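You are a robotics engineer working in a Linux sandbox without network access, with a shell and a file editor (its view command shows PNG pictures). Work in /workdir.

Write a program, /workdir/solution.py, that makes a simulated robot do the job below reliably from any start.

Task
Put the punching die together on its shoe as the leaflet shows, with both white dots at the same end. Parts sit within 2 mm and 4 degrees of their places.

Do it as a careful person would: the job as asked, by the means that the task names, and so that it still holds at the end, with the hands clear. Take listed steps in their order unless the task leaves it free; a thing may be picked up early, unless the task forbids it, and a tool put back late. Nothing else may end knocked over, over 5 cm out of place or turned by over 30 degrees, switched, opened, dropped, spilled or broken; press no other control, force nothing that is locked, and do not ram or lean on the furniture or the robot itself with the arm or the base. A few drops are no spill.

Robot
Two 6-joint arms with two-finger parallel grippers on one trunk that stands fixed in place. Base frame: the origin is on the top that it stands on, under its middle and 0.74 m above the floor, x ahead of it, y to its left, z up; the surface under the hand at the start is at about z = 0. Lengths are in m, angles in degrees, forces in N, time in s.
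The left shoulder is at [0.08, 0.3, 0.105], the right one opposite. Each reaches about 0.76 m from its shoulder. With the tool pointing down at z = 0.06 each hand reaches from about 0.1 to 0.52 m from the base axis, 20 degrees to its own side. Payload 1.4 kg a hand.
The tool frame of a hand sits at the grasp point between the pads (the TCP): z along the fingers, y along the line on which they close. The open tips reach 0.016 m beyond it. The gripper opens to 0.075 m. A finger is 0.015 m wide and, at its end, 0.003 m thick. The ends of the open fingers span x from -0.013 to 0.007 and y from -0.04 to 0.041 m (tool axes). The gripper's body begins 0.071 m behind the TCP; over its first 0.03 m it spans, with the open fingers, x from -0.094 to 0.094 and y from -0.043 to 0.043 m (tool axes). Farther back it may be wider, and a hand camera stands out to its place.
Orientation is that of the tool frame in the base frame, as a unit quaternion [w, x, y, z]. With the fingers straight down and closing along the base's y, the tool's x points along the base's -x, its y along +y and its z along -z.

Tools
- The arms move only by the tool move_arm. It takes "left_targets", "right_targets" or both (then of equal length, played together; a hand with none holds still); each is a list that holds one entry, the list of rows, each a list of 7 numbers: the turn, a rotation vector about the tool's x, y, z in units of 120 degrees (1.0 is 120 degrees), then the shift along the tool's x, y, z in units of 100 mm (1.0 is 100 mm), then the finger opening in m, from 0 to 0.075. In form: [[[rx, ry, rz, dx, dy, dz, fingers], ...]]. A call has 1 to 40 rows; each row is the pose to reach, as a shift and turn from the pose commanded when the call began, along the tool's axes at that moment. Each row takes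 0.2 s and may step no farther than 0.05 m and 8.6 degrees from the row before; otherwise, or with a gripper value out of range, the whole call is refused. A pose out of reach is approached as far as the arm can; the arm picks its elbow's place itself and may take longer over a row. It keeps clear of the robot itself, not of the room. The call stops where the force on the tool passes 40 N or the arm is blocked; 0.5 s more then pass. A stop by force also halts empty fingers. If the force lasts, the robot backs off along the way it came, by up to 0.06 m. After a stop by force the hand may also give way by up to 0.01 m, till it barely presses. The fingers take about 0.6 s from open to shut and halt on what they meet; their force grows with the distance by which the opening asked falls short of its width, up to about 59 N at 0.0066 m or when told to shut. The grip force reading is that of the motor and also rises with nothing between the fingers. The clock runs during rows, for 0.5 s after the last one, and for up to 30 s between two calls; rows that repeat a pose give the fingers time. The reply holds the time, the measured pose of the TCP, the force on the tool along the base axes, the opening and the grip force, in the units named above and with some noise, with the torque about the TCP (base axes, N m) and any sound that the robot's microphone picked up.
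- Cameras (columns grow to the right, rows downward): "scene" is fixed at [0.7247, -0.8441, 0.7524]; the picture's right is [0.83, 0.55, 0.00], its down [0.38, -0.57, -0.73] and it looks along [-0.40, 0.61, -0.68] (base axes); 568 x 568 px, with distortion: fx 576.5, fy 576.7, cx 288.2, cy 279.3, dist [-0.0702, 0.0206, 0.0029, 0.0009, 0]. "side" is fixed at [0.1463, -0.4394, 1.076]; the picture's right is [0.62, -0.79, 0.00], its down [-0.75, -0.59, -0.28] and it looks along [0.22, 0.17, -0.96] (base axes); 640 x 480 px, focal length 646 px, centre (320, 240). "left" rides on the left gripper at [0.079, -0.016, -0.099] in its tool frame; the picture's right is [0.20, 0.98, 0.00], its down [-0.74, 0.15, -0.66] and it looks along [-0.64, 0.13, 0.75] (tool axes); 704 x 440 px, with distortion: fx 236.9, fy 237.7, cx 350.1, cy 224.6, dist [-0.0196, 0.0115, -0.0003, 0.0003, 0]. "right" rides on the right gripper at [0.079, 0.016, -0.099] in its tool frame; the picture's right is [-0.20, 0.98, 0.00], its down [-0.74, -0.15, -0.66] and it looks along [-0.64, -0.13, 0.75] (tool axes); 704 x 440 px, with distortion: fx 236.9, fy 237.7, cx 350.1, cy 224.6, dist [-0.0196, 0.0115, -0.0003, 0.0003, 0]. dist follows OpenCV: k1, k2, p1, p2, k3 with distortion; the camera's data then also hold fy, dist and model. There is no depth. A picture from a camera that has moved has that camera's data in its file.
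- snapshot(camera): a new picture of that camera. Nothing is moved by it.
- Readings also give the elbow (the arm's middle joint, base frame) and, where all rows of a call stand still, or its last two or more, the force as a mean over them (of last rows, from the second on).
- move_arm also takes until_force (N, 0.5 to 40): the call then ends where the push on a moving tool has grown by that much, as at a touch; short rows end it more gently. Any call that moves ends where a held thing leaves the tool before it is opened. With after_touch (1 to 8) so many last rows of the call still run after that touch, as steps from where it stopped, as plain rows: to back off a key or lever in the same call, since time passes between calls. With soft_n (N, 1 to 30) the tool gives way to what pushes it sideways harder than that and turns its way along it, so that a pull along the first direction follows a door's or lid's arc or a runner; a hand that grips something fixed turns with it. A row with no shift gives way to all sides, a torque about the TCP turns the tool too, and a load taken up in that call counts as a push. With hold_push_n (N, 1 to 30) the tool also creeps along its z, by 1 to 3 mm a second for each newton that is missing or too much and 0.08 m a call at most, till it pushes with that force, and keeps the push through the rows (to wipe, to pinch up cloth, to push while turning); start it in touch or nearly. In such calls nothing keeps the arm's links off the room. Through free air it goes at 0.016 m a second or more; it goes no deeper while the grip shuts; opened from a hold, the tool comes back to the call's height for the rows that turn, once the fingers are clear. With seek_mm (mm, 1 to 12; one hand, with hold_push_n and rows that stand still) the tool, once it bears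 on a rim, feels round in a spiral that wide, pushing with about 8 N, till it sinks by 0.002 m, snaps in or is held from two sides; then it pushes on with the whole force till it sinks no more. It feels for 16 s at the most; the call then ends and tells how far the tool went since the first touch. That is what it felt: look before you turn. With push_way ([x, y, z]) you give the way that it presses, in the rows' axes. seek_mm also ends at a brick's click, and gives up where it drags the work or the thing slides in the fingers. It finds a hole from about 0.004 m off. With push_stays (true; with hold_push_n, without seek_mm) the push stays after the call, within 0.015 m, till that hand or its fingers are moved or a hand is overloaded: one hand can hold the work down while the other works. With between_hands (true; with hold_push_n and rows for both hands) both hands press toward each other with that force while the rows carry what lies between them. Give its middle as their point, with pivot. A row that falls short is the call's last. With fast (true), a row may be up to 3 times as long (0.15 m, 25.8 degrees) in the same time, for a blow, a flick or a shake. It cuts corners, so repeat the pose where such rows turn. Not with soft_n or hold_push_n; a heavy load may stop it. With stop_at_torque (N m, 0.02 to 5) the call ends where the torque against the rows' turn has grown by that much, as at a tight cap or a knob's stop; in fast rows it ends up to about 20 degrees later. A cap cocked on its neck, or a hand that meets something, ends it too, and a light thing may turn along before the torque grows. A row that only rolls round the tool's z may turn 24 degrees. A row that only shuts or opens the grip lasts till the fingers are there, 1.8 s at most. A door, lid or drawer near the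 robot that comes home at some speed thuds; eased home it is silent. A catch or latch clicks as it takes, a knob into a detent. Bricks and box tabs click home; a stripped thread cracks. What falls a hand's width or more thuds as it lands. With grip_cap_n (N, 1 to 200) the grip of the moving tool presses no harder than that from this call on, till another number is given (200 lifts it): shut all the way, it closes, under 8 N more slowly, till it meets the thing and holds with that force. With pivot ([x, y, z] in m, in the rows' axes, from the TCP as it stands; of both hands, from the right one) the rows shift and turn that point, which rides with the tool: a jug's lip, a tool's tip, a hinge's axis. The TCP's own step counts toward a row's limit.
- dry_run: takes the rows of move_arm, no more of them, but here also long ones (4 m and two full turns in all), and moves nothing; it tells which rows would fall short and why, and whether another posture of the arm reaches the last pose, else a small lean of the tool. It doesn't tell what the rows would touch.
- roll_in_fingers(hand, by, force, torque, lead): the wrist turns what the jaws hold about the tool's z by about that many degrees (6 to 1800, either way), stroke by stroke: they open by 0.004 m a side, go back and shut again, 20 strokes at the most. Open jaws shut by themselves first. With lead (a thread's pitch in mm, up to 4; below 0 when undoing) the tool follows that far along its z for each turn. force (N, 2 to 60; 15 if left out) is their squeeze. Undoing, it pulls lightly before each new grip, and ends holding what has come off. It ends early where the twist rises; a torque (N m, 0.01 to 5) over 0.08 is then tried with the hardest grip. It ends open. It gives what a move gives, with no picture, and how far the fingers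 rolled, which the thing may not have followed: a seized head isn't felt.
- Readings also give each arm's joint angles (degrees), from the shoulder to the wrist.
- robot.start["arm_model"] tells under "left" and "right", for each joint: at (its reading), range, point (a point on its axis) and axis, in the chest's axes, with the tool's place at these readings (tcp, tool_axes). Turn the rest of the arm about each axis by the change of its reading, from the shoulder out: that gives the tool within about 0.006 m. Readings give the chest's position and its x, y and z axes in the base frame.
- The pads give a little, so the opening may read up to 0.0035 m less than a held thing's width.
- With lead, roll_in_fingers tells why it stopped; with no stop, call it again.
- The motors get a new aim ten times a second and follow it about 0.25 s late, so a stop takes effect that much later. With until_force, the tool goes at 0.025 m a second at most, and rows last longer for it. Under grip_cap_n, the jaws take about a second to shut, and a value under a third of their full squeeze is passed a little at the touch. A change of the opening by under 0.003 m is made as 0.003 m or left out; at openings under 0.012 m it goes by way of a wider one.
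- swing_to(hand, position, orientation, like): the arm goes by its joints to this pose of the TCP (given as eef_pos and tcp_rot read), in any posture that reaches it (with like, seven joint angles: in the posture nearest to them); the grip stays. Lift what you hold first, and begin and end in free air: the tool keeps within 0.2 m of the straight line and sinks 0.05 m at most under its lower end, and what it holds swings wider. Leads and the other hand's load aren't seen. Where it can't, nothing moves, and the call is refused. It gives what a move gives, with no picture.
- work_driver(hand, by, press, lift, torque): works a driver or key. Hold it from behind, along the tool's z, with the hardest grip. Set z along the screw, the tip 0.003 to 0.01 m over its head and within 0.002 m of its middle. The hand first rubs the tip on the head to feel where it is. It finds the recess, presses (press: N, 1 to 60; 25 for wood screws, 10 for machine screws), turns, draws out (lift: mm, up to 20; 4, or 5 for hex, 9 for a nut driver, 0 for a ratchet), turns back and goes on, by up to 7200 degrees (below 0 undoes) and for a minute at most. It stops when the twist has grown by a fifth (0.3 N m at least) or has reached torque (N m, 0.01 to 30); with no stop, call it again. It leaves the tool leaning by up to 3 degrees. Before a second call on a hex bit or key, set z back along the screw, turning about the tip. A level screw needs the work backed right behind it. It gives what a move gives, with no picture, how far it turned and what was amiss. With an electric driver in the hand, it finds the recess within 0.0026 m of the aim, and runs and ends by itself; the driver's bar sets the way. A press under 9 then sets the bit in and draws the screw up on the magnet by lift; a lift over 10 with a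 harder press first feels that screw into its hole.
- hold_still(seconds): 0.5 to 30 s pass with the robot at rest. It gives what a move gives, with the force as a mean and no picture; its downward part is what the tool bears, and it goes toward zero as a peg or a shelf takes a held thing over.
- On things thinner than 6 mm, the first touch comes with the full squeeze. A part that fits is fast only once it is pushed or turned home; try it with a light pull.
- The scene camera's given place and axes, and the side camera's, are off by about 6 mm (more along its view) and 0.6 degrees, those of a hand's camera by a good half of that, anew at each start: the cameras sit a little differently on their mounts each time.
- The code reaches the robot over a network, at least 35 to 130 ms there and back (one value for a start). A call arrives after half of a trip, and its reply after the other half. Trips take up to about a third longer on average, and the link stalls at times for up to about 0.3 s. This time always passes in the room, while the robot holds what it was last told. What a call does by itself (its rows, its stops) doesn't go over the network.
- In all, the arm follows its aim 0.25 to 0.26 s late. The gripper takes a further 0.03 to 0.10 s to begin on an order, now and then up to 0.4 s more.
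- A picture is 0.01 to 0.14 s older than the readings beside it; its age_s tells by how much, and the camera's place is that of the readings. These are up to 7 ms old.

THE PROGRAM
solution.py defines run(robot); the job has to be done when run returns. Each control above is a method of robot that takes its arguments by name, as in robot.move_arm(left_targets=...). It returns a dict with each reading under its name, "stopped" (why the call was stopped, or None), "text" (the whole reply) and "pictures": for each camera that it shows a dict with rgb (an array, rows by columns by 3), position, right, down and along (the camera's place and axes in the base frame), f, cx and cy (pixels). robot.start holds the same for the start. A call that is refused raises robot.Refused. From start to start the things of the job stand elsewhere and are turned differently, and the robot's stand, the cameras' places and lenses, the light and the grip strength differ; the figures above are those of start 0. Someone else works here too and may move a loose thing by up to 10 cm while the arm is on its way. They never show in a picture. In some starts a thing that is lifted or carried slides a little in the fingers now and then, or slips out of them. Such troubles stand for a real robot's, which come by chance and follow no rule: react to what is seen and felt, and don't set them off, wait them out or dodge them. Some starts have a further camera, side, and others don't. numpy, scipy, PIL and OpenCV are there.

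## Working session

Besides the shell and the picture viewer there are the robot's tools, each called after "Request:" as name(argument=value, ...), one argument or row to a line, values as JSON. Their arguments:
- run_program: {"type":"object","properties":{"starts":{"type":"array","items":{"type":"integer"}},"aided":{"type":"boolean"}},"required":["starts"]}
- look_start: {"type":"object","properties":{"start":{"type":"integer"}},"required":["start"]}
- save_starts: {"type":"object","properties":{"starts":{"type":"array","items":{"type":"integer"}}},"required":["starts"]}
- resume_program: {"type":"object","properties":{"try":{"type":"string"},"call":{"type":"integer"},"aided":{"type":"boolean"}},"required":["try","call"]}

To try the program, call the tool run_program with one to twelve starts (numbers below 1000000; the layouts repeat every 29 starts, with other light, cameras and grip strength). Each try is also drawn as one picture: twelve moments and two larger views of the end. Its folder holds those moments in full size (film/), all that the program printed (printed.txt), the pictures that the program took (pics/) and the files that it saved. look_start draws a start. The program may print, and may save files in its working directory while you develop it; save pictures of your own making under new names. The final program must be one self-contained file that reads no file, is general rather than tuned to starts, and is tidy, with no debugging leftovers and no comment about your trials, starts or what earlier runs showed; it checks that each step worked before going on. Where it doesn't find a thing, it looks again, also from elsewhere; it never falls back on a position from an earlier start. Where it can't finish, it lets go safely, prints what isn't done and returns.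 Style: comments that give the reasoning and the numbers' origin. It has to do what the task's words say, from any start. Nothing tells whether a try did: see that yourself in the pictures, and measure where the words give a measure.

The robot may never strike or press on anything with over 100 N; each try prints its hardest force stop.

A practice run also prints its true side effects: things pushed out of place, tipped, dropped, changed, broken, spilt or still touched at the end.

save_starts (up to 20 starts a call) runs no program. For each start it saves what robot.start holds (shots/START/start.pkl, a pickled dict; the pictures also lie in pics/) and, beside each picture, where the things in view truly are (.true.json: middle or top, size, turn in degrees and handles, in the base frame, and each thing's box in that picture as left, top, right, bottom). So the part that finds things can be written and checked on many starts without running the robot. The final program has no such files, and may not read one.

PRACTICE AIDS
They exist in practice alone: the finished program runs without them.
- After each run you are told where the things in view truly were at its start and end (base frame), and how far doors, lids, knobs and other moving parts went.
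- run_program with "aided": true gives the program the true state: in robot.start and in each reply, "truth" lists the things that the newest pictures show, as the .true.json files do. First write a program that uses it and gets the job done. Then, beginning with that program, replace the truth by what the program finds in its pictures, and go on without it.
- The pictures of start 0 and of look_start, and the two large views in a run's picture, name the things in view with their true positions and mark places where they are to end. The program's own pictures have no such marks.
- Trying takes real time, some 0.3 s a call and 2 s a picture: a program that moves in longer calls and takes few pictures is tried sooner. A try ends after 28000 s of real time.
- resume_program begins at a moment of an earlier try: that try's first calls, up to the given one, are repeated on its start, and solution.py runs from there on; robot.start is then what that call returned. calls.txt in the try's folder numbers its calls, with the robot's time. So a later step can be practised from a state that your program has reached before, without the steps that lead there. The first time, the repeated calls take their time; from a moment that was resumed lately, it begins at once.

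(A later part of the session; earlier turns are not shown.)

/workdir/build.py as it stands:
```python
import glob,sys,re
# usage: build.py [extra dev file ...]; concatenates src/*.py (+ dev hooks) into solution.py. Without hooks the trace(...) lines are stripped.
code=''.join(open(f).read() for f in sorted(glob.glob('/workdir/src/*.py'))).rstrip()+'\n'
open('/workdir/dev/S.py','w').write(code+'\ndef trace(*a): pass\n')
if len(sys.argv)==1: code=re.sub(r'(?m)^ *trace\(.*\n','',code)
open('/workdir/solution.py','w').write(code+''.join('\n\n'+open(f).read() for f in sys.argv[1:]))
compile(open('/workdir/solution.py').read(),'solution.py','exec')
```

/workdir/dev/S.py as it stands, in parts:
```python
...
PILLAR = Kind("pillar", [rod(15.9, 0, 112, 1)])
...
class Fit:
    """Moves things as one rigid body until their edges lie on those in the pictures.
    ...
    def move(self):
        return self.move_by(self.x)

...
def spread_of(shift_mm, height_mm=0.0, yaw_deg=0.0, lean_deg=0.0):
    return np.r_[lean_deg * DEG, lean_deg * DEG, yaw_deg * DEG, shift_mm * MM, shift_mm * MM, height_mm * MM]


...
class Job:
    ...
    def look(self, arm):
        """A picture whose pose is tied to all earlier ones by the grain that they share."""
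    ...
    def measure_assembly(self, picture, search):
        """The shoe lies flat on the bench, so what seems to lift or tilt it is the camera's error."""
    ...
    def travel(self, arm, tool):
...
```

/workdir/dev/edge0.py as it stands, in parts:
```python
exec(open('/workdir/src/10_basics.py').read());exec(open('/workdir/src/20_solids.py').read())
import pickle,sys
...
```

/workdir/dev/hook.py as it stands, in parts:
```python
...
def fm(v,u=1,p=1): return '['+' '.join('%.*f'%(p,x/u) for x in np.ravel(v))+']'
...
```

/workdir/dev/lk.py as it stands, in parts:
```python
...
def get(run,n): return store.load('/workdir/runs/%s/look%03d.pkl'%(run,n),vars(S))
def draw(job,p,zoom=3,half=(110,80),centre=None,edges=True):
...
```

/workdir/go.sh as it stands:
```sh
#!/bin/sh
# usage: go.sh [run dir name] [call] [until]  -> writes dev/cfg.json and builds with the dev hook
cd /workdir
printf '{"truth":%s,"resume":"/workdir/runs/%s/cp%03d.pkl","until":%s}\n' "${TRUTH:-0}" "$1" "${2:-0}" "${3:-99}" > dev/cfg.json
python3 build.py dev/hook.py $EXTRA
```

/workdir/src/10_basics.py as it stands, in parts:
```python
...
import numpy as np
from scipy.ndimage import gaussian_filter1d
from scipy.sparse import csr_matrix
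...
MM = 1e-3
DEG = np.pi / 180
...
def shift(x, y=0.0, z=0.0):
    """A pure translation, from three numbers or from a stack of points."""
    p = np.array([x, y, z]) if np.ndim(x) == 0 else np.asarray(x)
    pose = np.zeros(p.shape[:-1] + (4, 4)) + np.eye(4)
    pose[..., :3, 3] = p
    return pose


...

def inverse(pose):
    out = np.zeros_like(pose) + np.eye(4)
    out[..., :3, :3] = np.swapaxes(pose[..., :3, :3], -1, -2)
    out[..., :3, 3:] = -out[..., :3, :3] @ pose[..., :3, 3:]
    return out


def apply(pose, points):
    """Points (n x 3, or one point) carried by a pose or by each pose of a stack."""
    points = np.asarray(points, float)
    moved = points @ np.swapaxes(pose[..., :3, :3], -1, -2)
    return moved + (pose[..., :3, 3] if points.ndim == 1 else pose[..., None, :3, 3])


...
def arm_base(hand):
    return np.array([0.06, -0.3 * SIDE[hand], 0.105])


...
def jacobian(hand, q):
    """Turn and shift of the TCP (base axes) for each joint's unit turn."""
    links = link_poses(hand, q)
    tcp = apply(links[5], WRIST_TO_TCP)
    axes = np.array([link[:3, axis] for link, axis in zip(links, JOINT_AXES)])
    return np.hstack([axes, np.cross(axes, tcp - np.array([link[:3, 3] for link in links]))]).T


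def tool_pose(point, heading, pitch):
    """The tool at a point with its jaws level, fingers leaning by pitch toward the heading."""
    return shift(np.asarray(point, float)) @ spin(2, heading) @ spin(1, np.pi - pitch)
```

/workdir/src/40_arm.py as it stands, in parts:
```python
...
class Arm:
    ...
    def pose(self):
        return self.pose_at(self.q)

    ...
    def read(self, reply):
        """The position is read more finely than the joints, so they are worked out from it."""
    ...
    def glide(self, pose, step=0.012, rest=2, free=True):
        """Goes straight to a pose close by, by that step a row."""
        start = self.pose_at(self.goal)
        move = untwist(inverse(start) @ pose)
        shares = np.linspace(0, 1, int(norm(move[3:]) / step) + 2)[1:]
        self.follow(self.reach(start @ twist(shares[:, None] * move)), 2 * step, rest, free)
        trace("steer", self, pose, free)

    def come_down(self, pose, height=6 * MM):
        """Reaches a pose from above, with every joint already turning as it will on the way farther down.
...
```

View /workdir/v/a.png

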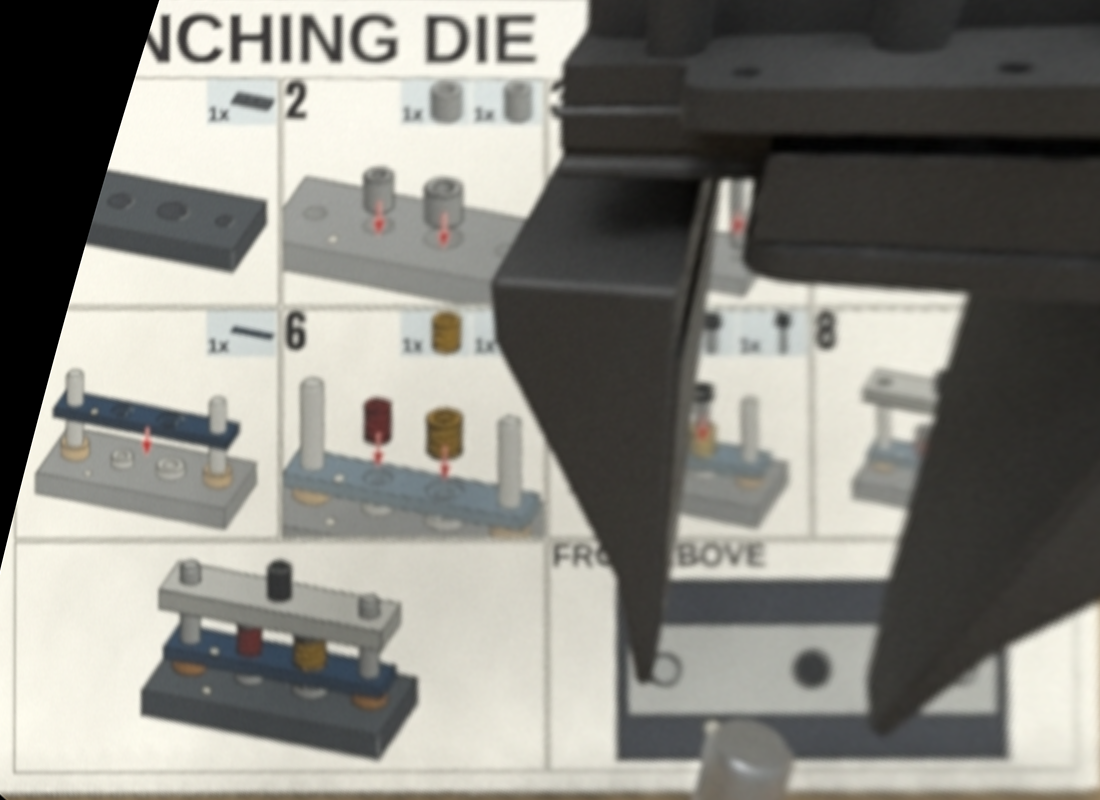

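```bash
cd /workdir
awk '$1>=309 && $1<=321 || $1>=350' runs/017_start0/trace.txt | grep -E "push|glide|down|note|fit" | cut -c1-125 | sed 's/doubt.*//'; cd dev; python3 lk.py 017_start0 273 309 318 321 354 361 plain
```

```text
309   fit held wide small punch sup 0.59 n 79 x [-0.0 -2.0 -0.0] [0.9 -0.2 -0.7] -0.04 
309   fit held small punch sup 0.56 n 82 x [0.0 -0.0 0.0] [0.0 0.0 -0.0] -0.04 
309   fit assembly shoe sup 0.56 n 713 x [-0.1 0.3 -0.0] [0.2 0.1 -0.1] -0.02 
309   fit guide red spring sup 0.83 n 64 x [0.0 0.0 -0.0] [0.1 0.1 0.0] -0.21 
310  down  z77.0 rtz [-2.2 0.1 -2.3] turn [-0.1 0.4 0.2] eq [-0.0 -0.2 0.7 -0.1 -0.1 -0.2] Fz 3
311  down  z77.0 rtz [-1.8 0.3 1.8] turn [-0.0 0.2 -0.3] eq [0.0 0.0 -0.5 0.7 0.1 0.3] Fz -4
312  down  z77.0 rtz [0.4 -0.7 -1.4] turn [0.0 -0.0 -0.0] eq [-0.1 -0.1 0.5 -0.5 -0.0 -0.1] Fz 4
313  down  z77.0 rtz [0.1 -0.0 -0.9] turn [-0.1 0.0 0.3] eq [0.0 0.1 0.1 -0.1 -0.0 -0.2] Fz 3
314  push  z72.5 rtz [-0.0 0.3 -0.5] turn [-0.1 0.1 0.3] eq [0.1 0.3 -0.3 0.2 -0.0 -0.2] Fz 3
315  push  z67.0 rtz [0.0 0.1 -0.3] turn [-0.1 -0.1 -0.2] eq [0.1 -0.1 0.3 -0.2 0.2 0.2] Fz 3
315   note try 0 offset [0. 0.] tried [-0.08  0.26] lag -0.3
316  push  z51.5 rtz [0.1 0.4 -0.3] turn [-0.1 -0.0 -0.3] eq [0.1 0.0 0.0 -0.1 0.2 0.3] Fz 3
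317  push  z36.0 rtz [0.6 0.7 11.2] turn [0.2 -1.1 -0.3] eq [0.2 -1.1 -0.5 0.5 0.3 0.4] Fz 15
320  glide z132.0 rtz [-0.0 -0.6 1.8] turn [0.1 0.1 -0.4] eq [-0.1 0.5 -1.3 0.9 -0.0 0.3] Fz -5
321   fit assembly shoe sup 0.55 n 687 x [-0.2 0.3 -0.1] [-0.1 0.1 0.4] -0.11 
321   fit seated small punch sup 0.10 n 23 x [0.0 0.0 -0.0] [-0.0 -0.0 -1.0] -0.01 
350  glide z47.1 rtz [-5.9 -1.5 -2.0] turn [0.6 1.2 -0.4] eq [-0.1 0.2 -0.0 1.2 0.3 0.2] Fz -8
352   fit held wide top plate sup 0.77 n 207 x [0.5 -1.2 -0.4] [-0.2 0.3 -0.5] -0.21 
352   fit held top plate sup 0.73 n 207 x [0.2 -0.5 -0.1] [-0.2 0.2 -0.1] -0.16 
352   fit assembly shoe sup 0.51 n 322 x [0.0 0.1 0.0] [-0.5 0.5 -0.3] 0.02 
352   fit guide pillar sup 0.15 n 11 x [0.1 0.3 0.0] [0.0 -0.0 -0.0] 0.03 
352   fit guide pillar sup 0.71 n 31 x [-0.2 -0.1 -0.0] [-0.0 0.0 -0.0] 0.06 
353  down  z117.0 rtz [-0.9 1.1 -0.1] turn [0.3 -0.1 0.2] eq [-0.1 -0.2 0.3 -0.3 -0.4 -0.2] Fz -5
354   fit held wide top plate sup 0.67 n 207 x [1.0 -0.9 -0.2] [-0.1 0.1 0.1] 0.07 
354   fit held top plate sup 0.67 n 208 x [0.3 -0.4 -0.3] [-0.1 0.1 -0.1] -0.24 
354   fit assembly shoe sup 0.43 n 284 x [0.0 0.0 -0.1] [0.7 0.8 0.0] 0.07 
354   fit guide pillar sup 0.00 n 9 x [0.0 0.0 0.0] [0.0 -0.0 -0.0] 0.00 
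354   fit guide pillar sup 0.75 n 13 x [-0.3 -0.1 -0.0] [-0.0 0.0 -0.0] -0.07 
355  down  z114.9 rtz [-1.0 1.6 1.2] turn [0.2 -0.5 0.0] eq [-0.0 -0.4 0.4 -0.5 -0.1 0.0] Fz -7
356  down  z114.9 rtz [-2.6 1.4 -0.7] turn [0.0 0.0 0.0] eq [0.0 -0.1 0.3 -0.1 -0.0 0.0] Fz 1
357  down  z114.9 rtz [-1.6 1.4 -0.4] turn [-0.0 -0.1 0.0] eq [0.0 -0.0 0.0 -0.2 0.1 0.0] Fz -10
358  down  z114.9 rtz [-2.7 1.1 -1.4] turn [0.1 0.1 0.1] eq [-0.1 -0.1 0.4 -0.2 -0.1 -0.1] Fz 4
359  push  z110.4 rtz [-0.6 1.2 0.1] turn [0.3 -0.3 0.1] eq [-0.1 -0.1 0.1 -0.4 -0.2 -0.0] Fz 9
360  push  z104.9 rtz [0.6 0.9 4.1] turn [0.5 -0.9 0.4] eq [-0.2 -0.5 -0.1 -0.5 -0.5 -0.3] Fz 12
360   note try 0 offset [0. 0.] tried [-0.85  1.  ] lag 4.1
362  down  z116.9 rtz [2.6 -0.1 -4.4] turn [-0.0 -0.6 0.2] eq [-0.1 0.0 1.0 -1.7 0.0 -0.3] Fz 0
363   fit held wide top plate sup 0.25 n 220 x [0.2 4.4 0.3] [-0.7 1.0 2.4] 0.00 
363   fit held top plate sup 0.13 n 209 x [0.0 0.1 -0.5] [-0.1 0.0 -0.0] -0.09 
363   fit assembly shoe sup 0.11 n 298 x [-0.0 0.0 -0.4] [3.4 2.2 0.7] 0.04 
    self.fit(carry.arm, seat, carry)
  File "solution.py", line 1619, in fit
```

View /workdir/v/a.png

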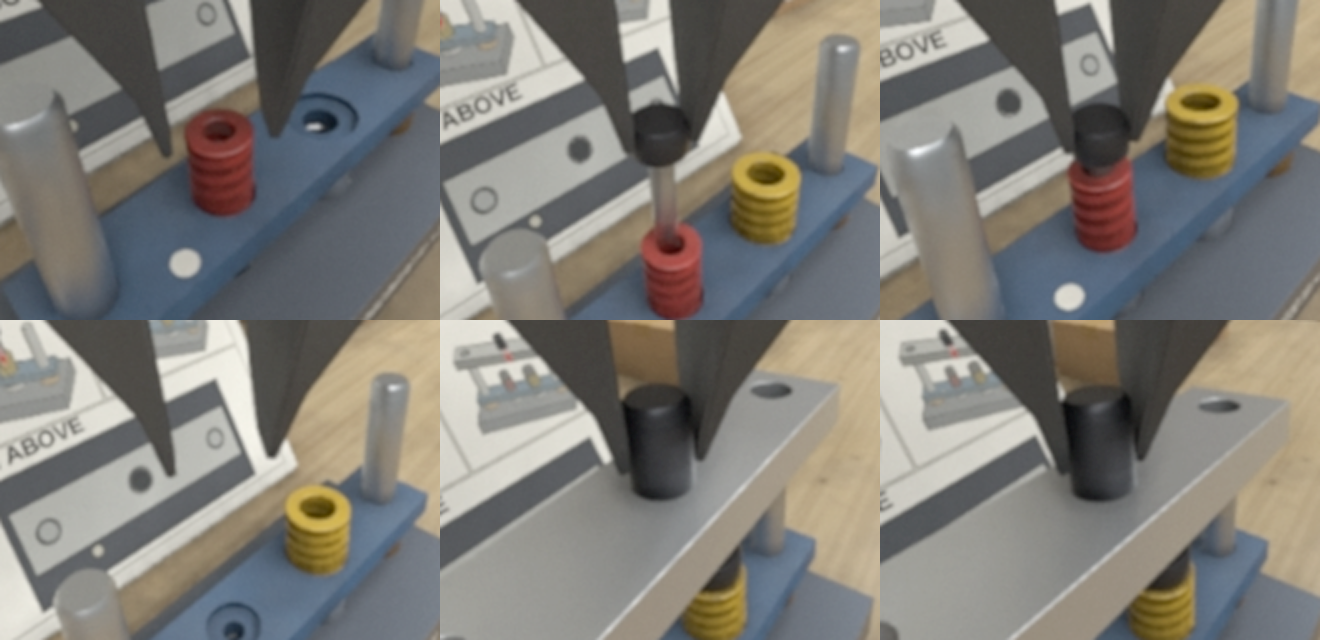

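```bash
cd /workdir && python3 - <<'E'
p='src/10_basics.py';s=open(p).read()
a=s.index('def inverse(pose):');b=s.index('def apply(')
s=s[:a]+s[b:]
s=s.replace("from scipy.ndimage","from numpy.linalg import inv as inverse\nfrom scipy.ndimage")
open(p,'w').write(s)
E
cat > dev/hook_id.py <<'E'
def work(self):
    arm=self.arms[0];L=[]
    for seat,op,pitch in ((self.seats[0],.011,15),(self.seats[1],.017,25),(self.seats[2],.002,25)):
        t=seat.thing;top=apply(t.pose,[0,0,t.kind.height]);h=np.arctan2(*(top-arm_base('right'))[1::-1])
        at=lambda z: tool_pose([*top[:2],z],h,pitch*DEG)@shift(-.007,0,-.016)
        arm.opening=op;self.travel(arm,at(top[2]+.015));self.measure_assembly(self.look(arm),8)
        arm.come_down(at(top[2]+.004));base=arm.aim-arm.q
        for d in (3,7,11,15,19,23,26) if t.kind is not PILLAR else (3,7,11,15):
            try: arm.glide(at(top[2]-d*MM),.002,3,False)
            except Trouble as e: print(e);break
            F=np.array(SPY.last['right_mean force']);tq=np.array(SPY.last['right_ft_torque']);J=jacobian('right',arm.q)
            print(d,'tip z %.1f'%(apply(arm.pose,[.007,0,.016])[2]/MM),'F',fm(F,1,0),'lag',fm((arm.aim-arm.q-base)[1:4],DEG,2),'tau',fm((J.T@np.r_[tq,F])[1:4]),'lev',fm(J[5,1:4],1,2))
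            if F[2]>31: break
        arm.glide(at(top[2]+.02),.005)
        fit=Fit([t],[self.look(arm)],spread_of(.3,5,0,.5),self.bench.things,search=20);t.pose=fit.move@t.pose;print('now',t.pose[2,3]/MM,fit.support)
Job.work=work
E
TRUTH=1 EXTRA=dev/hook_id.py ./go.sh 017_start0 148
```

```text
(no output)
```

Request:
resume_program(
  try="017_start0",
  call=148,
)

```text
start 0: the program ran to its end; ended at 313 s after 33 calls; force stops 0; side effects: none; picture: runs/018_start0/film.png
truly, at the start (base frame, m): die shoe middle [0.54, -0.189, 0.012], turned -48.0 degrees; guide pillar middle [0.17, 0.0, 0.06], turned -45.0 degrees; spacer collar middle [0.493, -0.292, 0.007], turned -57.0 degrees; guide pillar middle [0.21, -0.04, 0.06], turned -45.0 degrees; spacer collar middle [0.462, -0.254, 0.007], turned 63.0 degrees; small die button middle [0.433, -0.104, 0.014], turned 80.0 degrees; red die spring middle [0.467, -0.445, 0.014], turned -73.0 degrees; small punch middle [0.343, -0.283, 0.023], turned -146.0 degrees; large die button middle [0.427, -0.381, 0.014], turned 85.0 degrees; yellow die spring middle [0.561, -0.461, 0.014], turned 54.0 degrees; large punch middle [0.403, -0.29, 0.023], turned -77.0 degrees; stripper plate middle [0.352, -0.018, 0.006], turned -7.0 degrees; top plate middle [0.411, -0.516, 0.023], turned 144.0 degrees; spotting blue tin middle [0.339, 0.339, 0.03], turned -45.0 degrees; leaflet middle [0.614, 0.003, 0.133], turned -49.0 degrees
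truly, at the end (base frame, m): die shoe middle [0.54, -0.189, 0.012], turned -48.0 degrees; guide pillar middle [0.49, -0.134, 0.061], turned -93.0 degrees; spacer collar middle [0.493, -0.292, 0.007], turned -57.0 degrees; guide pillar middle [0.21, -0.04, 0.06], turned -45.0 degrees; spacer collar middle [0.462, -0.254, 0.007], turned 63.0 degrees; small die button middle [0.523, -0.17, 0.019], turned 53.0 degrees; red die spring middle [0.467, -0.445, 0.014], turned -73.0 degrees; small punch middle [0.343, -0.283, 0.023], turned -146.0 degrees; large die button middle [0.557, -0.207, 0.029], turned 106.0 degrees; yellow die spring middle [0.561, -0.461, 0.014], turned 54.0 degrees; large punch middle [0.403, -0.29, 0.023], turned -77.0 degrees; stripper plate middle [0.352, -0.018, 0.006], turned -7.0 degrees; top plate middle [0.411, -0.516, 0.023], turned 144.0 degrees; leaflet middle [0.614, 0.003, 0.133], turned -49.0 degrees; spotting blue tin middle [0.339, 0.339, 0.03], turned -45.0 degrees
3 tip z 44.4 F [-1 -1 1] lag [0.18 0.45 -0.14] tau [-0.6 -0.2 0.2] lev [-0.46 -0.27 -0.02]
7 tip z 42.6 F [7 1 10] lag [0.61 0.18 -0.05] tau [-4.8 -4.2 -1.9] lev [-0.46 -0.28 -0.02]
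11 tip z 41.4 F [4 1 12] lag [0.57 0.88 -0.55] tau [-5.6 -4.1 -1.1] lev [-0.46 -0.28 -0.02]
15 tip z 37.9 F [5 1 14] lag [0.77 0.65 -0.43] tau [-6.5 -4.8 -1.5] lev [-0.46 -0.28 -0.03]
19 tip z 31.4 F [1 -0 14] lag [1.31 0.12 -0.03] tau [-6.6 -4.0 -0.4] lev [-0.46 -0.28 -0.02]
23 tip z 29.8 F [1 -1 19] lag [1.70 -0.03 -0.09] tau [-8.8 -5.4 -0.6] lev [-0.46 -0.28 -0.03]
26 tip z 29.0 F [-0 -0 22] lag [1.90 0.11 -0.32] tau [-10.0 -5.9 -0.4] lev [-0.46 -0.28 -0.03]
now 5.617790204579108 0.6843296889694757
3 tip z 42.9 F [2 0 5] lag [-0.11 0.61 -0.52] tau [-2.6 -2.1 -0.8] lev [-0.48 -0.32 -0.06]
7 tip z 41.7 F [3 0 12] lag [0.07 0.87 -0.64] tau [-5.6 -4.3 -1.4] lev [-0.49 -0.32 -0.06]
11 tip z 39.9 F [2 0 14] lag [0.52 0.49 -0.23] tau [-6.8 -4.8 -1.2] lev [-0.49 -0.32 -0.07]
15 tip z 39.2 F [-0 -1 18] lag [0.83 0.68 -0.56] tau [-8.3 -5.3 -0.9] lev [-0.49 -0.32 -0.07]
19 tip z 38.4 F [-3 -1 21] lag [1.15 0.82 -0.83] tau [-9.9 -5.7 -0.5] lev [-0.49 -0.32 -0.07]
23 tip z 37.1 F [-6 -1 25] lag [1.51 0.80 -0.95] tau [-11.5 -6.2 -0.1] lev [-0.49 -0.32 -0.07]
26 tip z 35.0 F [-7 -2 26] lag [1.61 0.83 -1.06] tau [-12.0 -6.3 0.1] lev [-0.49 -0.32 -0.07]
now 15.353552933637634 0.5630263454358789
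3 tip z 117.0 F [6 2 7] lag [0.23 0.31 0.36] tau [-3.0 -3.6 -1.9] lev [-0.44 -0.32 -0.07]
7 tip z 116.0 F [4 1 10] lag [0.63 0.30 0.38] tau [-4.3 -4.1 -1.6] lev [-0.44 -0.32 -0.07]
11 tip z 115.3 F [-6 -2 9] lag [0.73 0.84 -0.10] tau [-4.3 -1.8 0.7] lev [-0.44 -0.32 -0.07]
15 tip z 114.4 F [-2 -1 17] lag [0.89 1.26 -0.51] tau [-7.6 -5.1 -0.7] lev [-0.44 -0.32 -0.07]
now 4.872922739714739 0.37118617756250766
calls 181 real 46
```

```bash
cd /workdir
grep -E "^(273|297) .*truth.*(spring|stripper)" runs/017_start0/trace.txt; grep -E "travel|PLAN" runs/017_start0/trace.txt | sed 's/at \[.*//' | cut -c1-110 | awk '$1>=94'; awk '$1>=262 && $1<=273' runs/017_start0/trace.txt | grep -E "push|guide|held" | sed 's/doubt.*//' | cut -c1-120; cd dev; python3 - <<'E'
from lk import *
ims=[]
for n,c in((250,(-25,0,52)),(250,(25,0,52)),(273,(-25,0,60)),(270,(-25,0,60))):
    job,p,_=get('017_start0',n);ims.append(draw(job,p,6,(40,40),apply(job.shoe.pose,np.array(c)*MM),False))
cv2.imwrite('/workdir/v/a.png',np.hstack(ims)[::,:,::-1][40:440])
E
```

```text
273    truth red die spring [0.523, -0.17, 0.065] -41.0 1 [0.051, 0.079]
273    truth stripper plate [0.54, -0.189, 0.049] -47.0 1 [0.042, 0.056]
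297    truth red die spring [0.524, -0.171, 0.065] -41.0 1 [0.051, 0.079]
297    truth yellow die spring [0.557, -0.208, 0.064] 45.0 1 [0.05, 0.079]
297    truth stripper plate [0.54, -0.189, 0.048] -48.0 1 [0.041, 0.055]
94 PLAN large button 25 
95  travel right [-14 18 96 51 -2 1] err [0.2 0.1 0.2] bias [-0.0 0.2 -0.2 0.3 -0.1 -0.0]
103  travel right [10 56 33 76 -2 2] err [-1.9 0.1 -1.9] bias [-0.0 -0.1 -0.1 -0.4 -0.0 -0.1]
126 PLAN pillar -74 
127  travel right [69 3 93 68 -2 3] err [0.6 1.8 2.4] bias [-0.0 -0.3 0.4 -0.6 -0.1 -0.1]
135  travel right [20 43 41 81 -2 2] err [-0.7 -1.4 -2.2] bias [0.2 -0.6 0.4 -1.0 -0.1 0.1]
148 PLAN pillar 74 
149  travel right [58 -17 114 53 -3 3] err [-2.2 -1.0 -2.3] bias [0.0 0.1 0.2 -0.2 0.3 0.0]
158  travel right [5 44 42 63 0 7] err [3.0 -0.2 1.3] bias [0.0 -0.3 0.2 -0.4 -0.1 -0.1]
178 PLAN collar -74 
179  travel right [-0 25 89 45 -2 4] err [-0.2 -0.9 -0.7] bias [0.1 -0.0 -0.0 0.0 0.2 0.1]
187  travel right [20 35 53 72 -3 2] err [2.6 1.4 0.6] bias [0.1 -0.4 0.7 -0.3 0.2 0.0]
201 PLAN collar 74 
202  travel right [6 10 112 28 2 10] err [-1.0 -0.6 -1.1] bias [0.1 -0.0 0.0 -0.0 0.1 0.1]
210  travel right [5 46 38 66 0 7] err [0.7 0.2 -0.2] bias [0.0 0.0 -0.0 -0.2 0.1 0.0]
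224 PLAN stripper plate 0 
225  travel right [53 16 105 40 28 60] err [-0.4 -0.5 -1.0] bias [0.0 0.1 -0.1 -0.0 0.1 0.1]
234  travel right [19 44 40 80 30 67] err [2.1 0.6 -2.8] bias [0.1 -0.3 -0.1 -1.0 1.0 0.1]
250 PLAN red spring -25 
251  travel right [-21 30 78 57 -1 4] err [-0.5 -3.3 -0.2] bias [0.1 -0.2 0.4 -0.2 0.3 0.1]
259  travel right [15 46 47 72 -1 6] err [2.4 -0.4 0.0] bias [0.0 0.1 0.0 0.3 0.1 0.1]
273 PLAN yellow spring 25 
275  travel right [-19 50 45 65 -1 5] err [4.3 -2.3 -0.7] bias [0.1 -0.6 0.8 -0.0 -0.1 0.0]
283  travel right [11 51 38 75 11 41] err [4.9 1.9 1.2] bias [0.0 -0.7 1.5 -0.4 0.1 0.1]
297 PLAN small punch -25 
298  travel right [2 -9 121 48 -1 7] err [2.3 -0.8 2.5] bias [0.3 -0.1 0.1 -0.5 0.3 0.3]
306  travel right [15 43 41 77 -1 7] err [-0.8 1.7 0.4] bias [0.1 -0.2 0.3 -0.6 0.2 0.1]
321 PLAN large punch 25 
322  travel right [0 -0 114 42 -2 5] err [-0.6 0.2 -0.7] bias [0.1 -0.0 0.4 -0.3 0.1 0.0]
330  travel right [9 43 42 70 -3 2] err [2.1 1.4 0.0] bias [0.1 -0.1 0.1 -0.1 0.2 0.1]
342 PLAN top plate 0 
343  travel right [-38 20 89 55 -21 -45] err [-0.1 -1.0 -0.0] bias [0.1 -0.1 0.2 -0.2 -0.1 0.2]
351  travel right [13 43 36 76 3 14] err [-0.6 1.7 -0.1] bias [0.1 -0.4 0.4 -1.3 0.1 0.0]
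262   fit held wide red spring sup 0.74 n 80 x [0.0 -0.5 0.0] [0.3 -0.1 -0.1] -0.08 
262   fit held red spring sup 0.74 n 80 x [0.0 -0.1 0.0] [0.1 -0.0 0.0] -0.15 
262   fit guide stripper plate sup 0.61 n 223 x [0.0 -0.0 0.2] [-0.1 0.0 0.0] 0.18 
267  push  z47.5 rtz [0.2 0.2 3.0] turn [0.0 -0.2 -0.3] eq [0.0 -0.2 -0.3 0.3 0.1 0.3] Fz 5
268  push  z42.0 rtz [-0.1 -0.2 7.0] turn [0.1 -0.5 -0.3] eq [-0.0 -0.6 -0.5 0.6 0.1 0.3] Fz 14
269  push  z44.0 rtz [-0.3 -0.7 4.9] turn [-0.0 -0.1 -0.4] eq [-0.1 -0.1 -1.0 1.0 0.1 0.3] Fz 10
273    truth guide pillar [0.49, -0.134, 0.061] -92.0 0 [0.005, 0.117]
273    truth guide pillar [0.59, -0.243, 0.061] -103.0 0 [0.005, 0.117]
```

View /workdir/v/a.png

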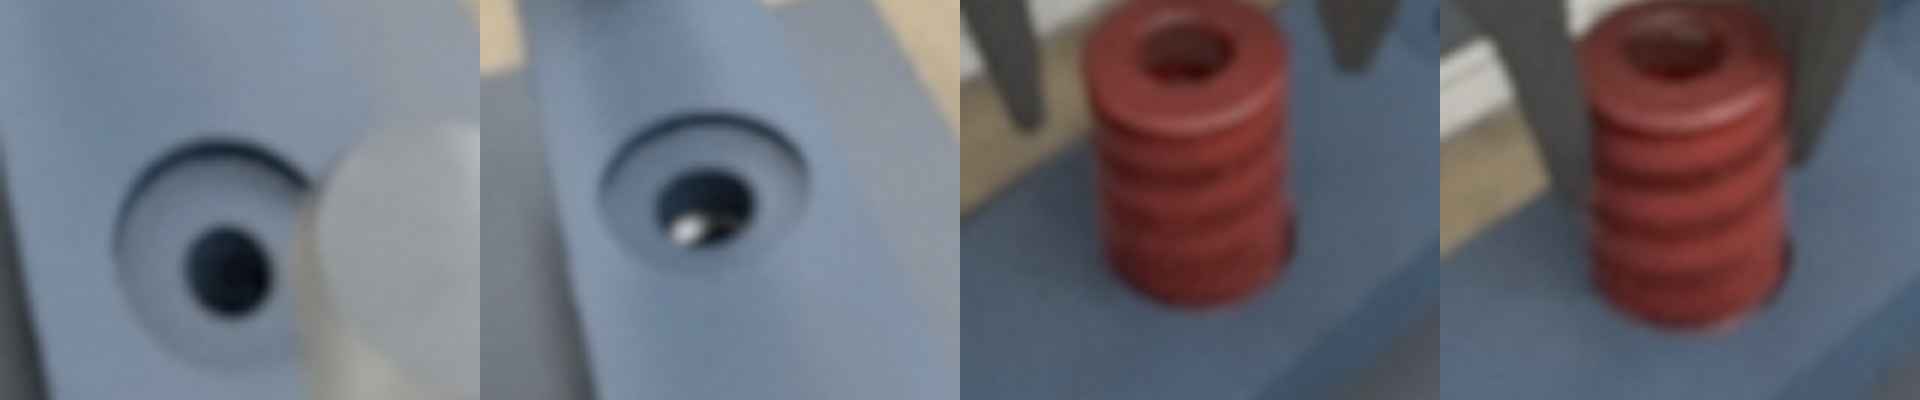

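```bash
cd /workdir && wc -l src/*.py && cat build.py go.sh && ls dev runs
```

```text
  141 src/10_basics.py
   73 src/20_solids.py
   83 src/30_parts.py
  184 src/40_arm.py
  228 src/50_pictures.py
  153 src/60_fit.py
  182 src/65_find.py
  306 src/70_plan.py
  309 src/80_job.py
 1659 total
import glob,sys,re
# usage: build.py [extra dev file ...]; concatenates src/*.py (+ dev hooks) into solution.py. Without hooks the trace(...) lines are stripped.
code=''.join(open(f).read() for f in sorted(glob.glob('/workdir/src/*.py'))).rstrip()+'\n'
open('/workdir/dev/S.py','w').write(code+'\ndef trace(*a): pass\n')
if len(sys.argv)==1: code=re.sub(r'(?m)^ *trace\(.*\n','',code)
open('/workdir/solution.py','w').write(code+''.join('\n\n'+open(f).read() for f in sys.argv[1:]))
compile(open('/workdir/solution.py').read(),'solution.py','exec')
#!/bin/sh
# usage: go.sh [run dir name] [call] [until]  -> writes dev/cfg.json and builds with the dev hook
cd /workdir
printf '{"truth":%s,"resume":"/workdir/runs/%s/cp%03d.pkl","until":%s}\n' "${TRUTH:-0}" "$1" "${2:-0}" "${3:-99}" > dev/cfg.json
python3 build.py dev/hook.py $EXTRA
dev:
C.pkl
S.py
__pycache__
an1.py
an2.py
an3.py
an4.py
ba.py
c2.py
c3.py
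cfg.json
col.py
cov.py
d1.py
dims.py
edge0.py
f1.py
fing.py
fing2.py
fit1.py
hook.py
hook_id.py
hook_survey.py
idp.py
kin.py
l1.py
l2.py
leaf.py
lk.py
o1.py
o2.py
p1.py
plot.py
store.py
sv.py
t1.py
vis0.py

runs:
004_start0
005_start0
006_start0
006_start29
007_start58
008_start1
009_start102
009_start105
009_start108
009_start110
009_start111
009_start113
010_start124
010_start126
010_start127
010_start129
010_start132
011_start0
012_start0
013_start0
014_start0
015_start0
016_start0
017_start0
018_start0
```

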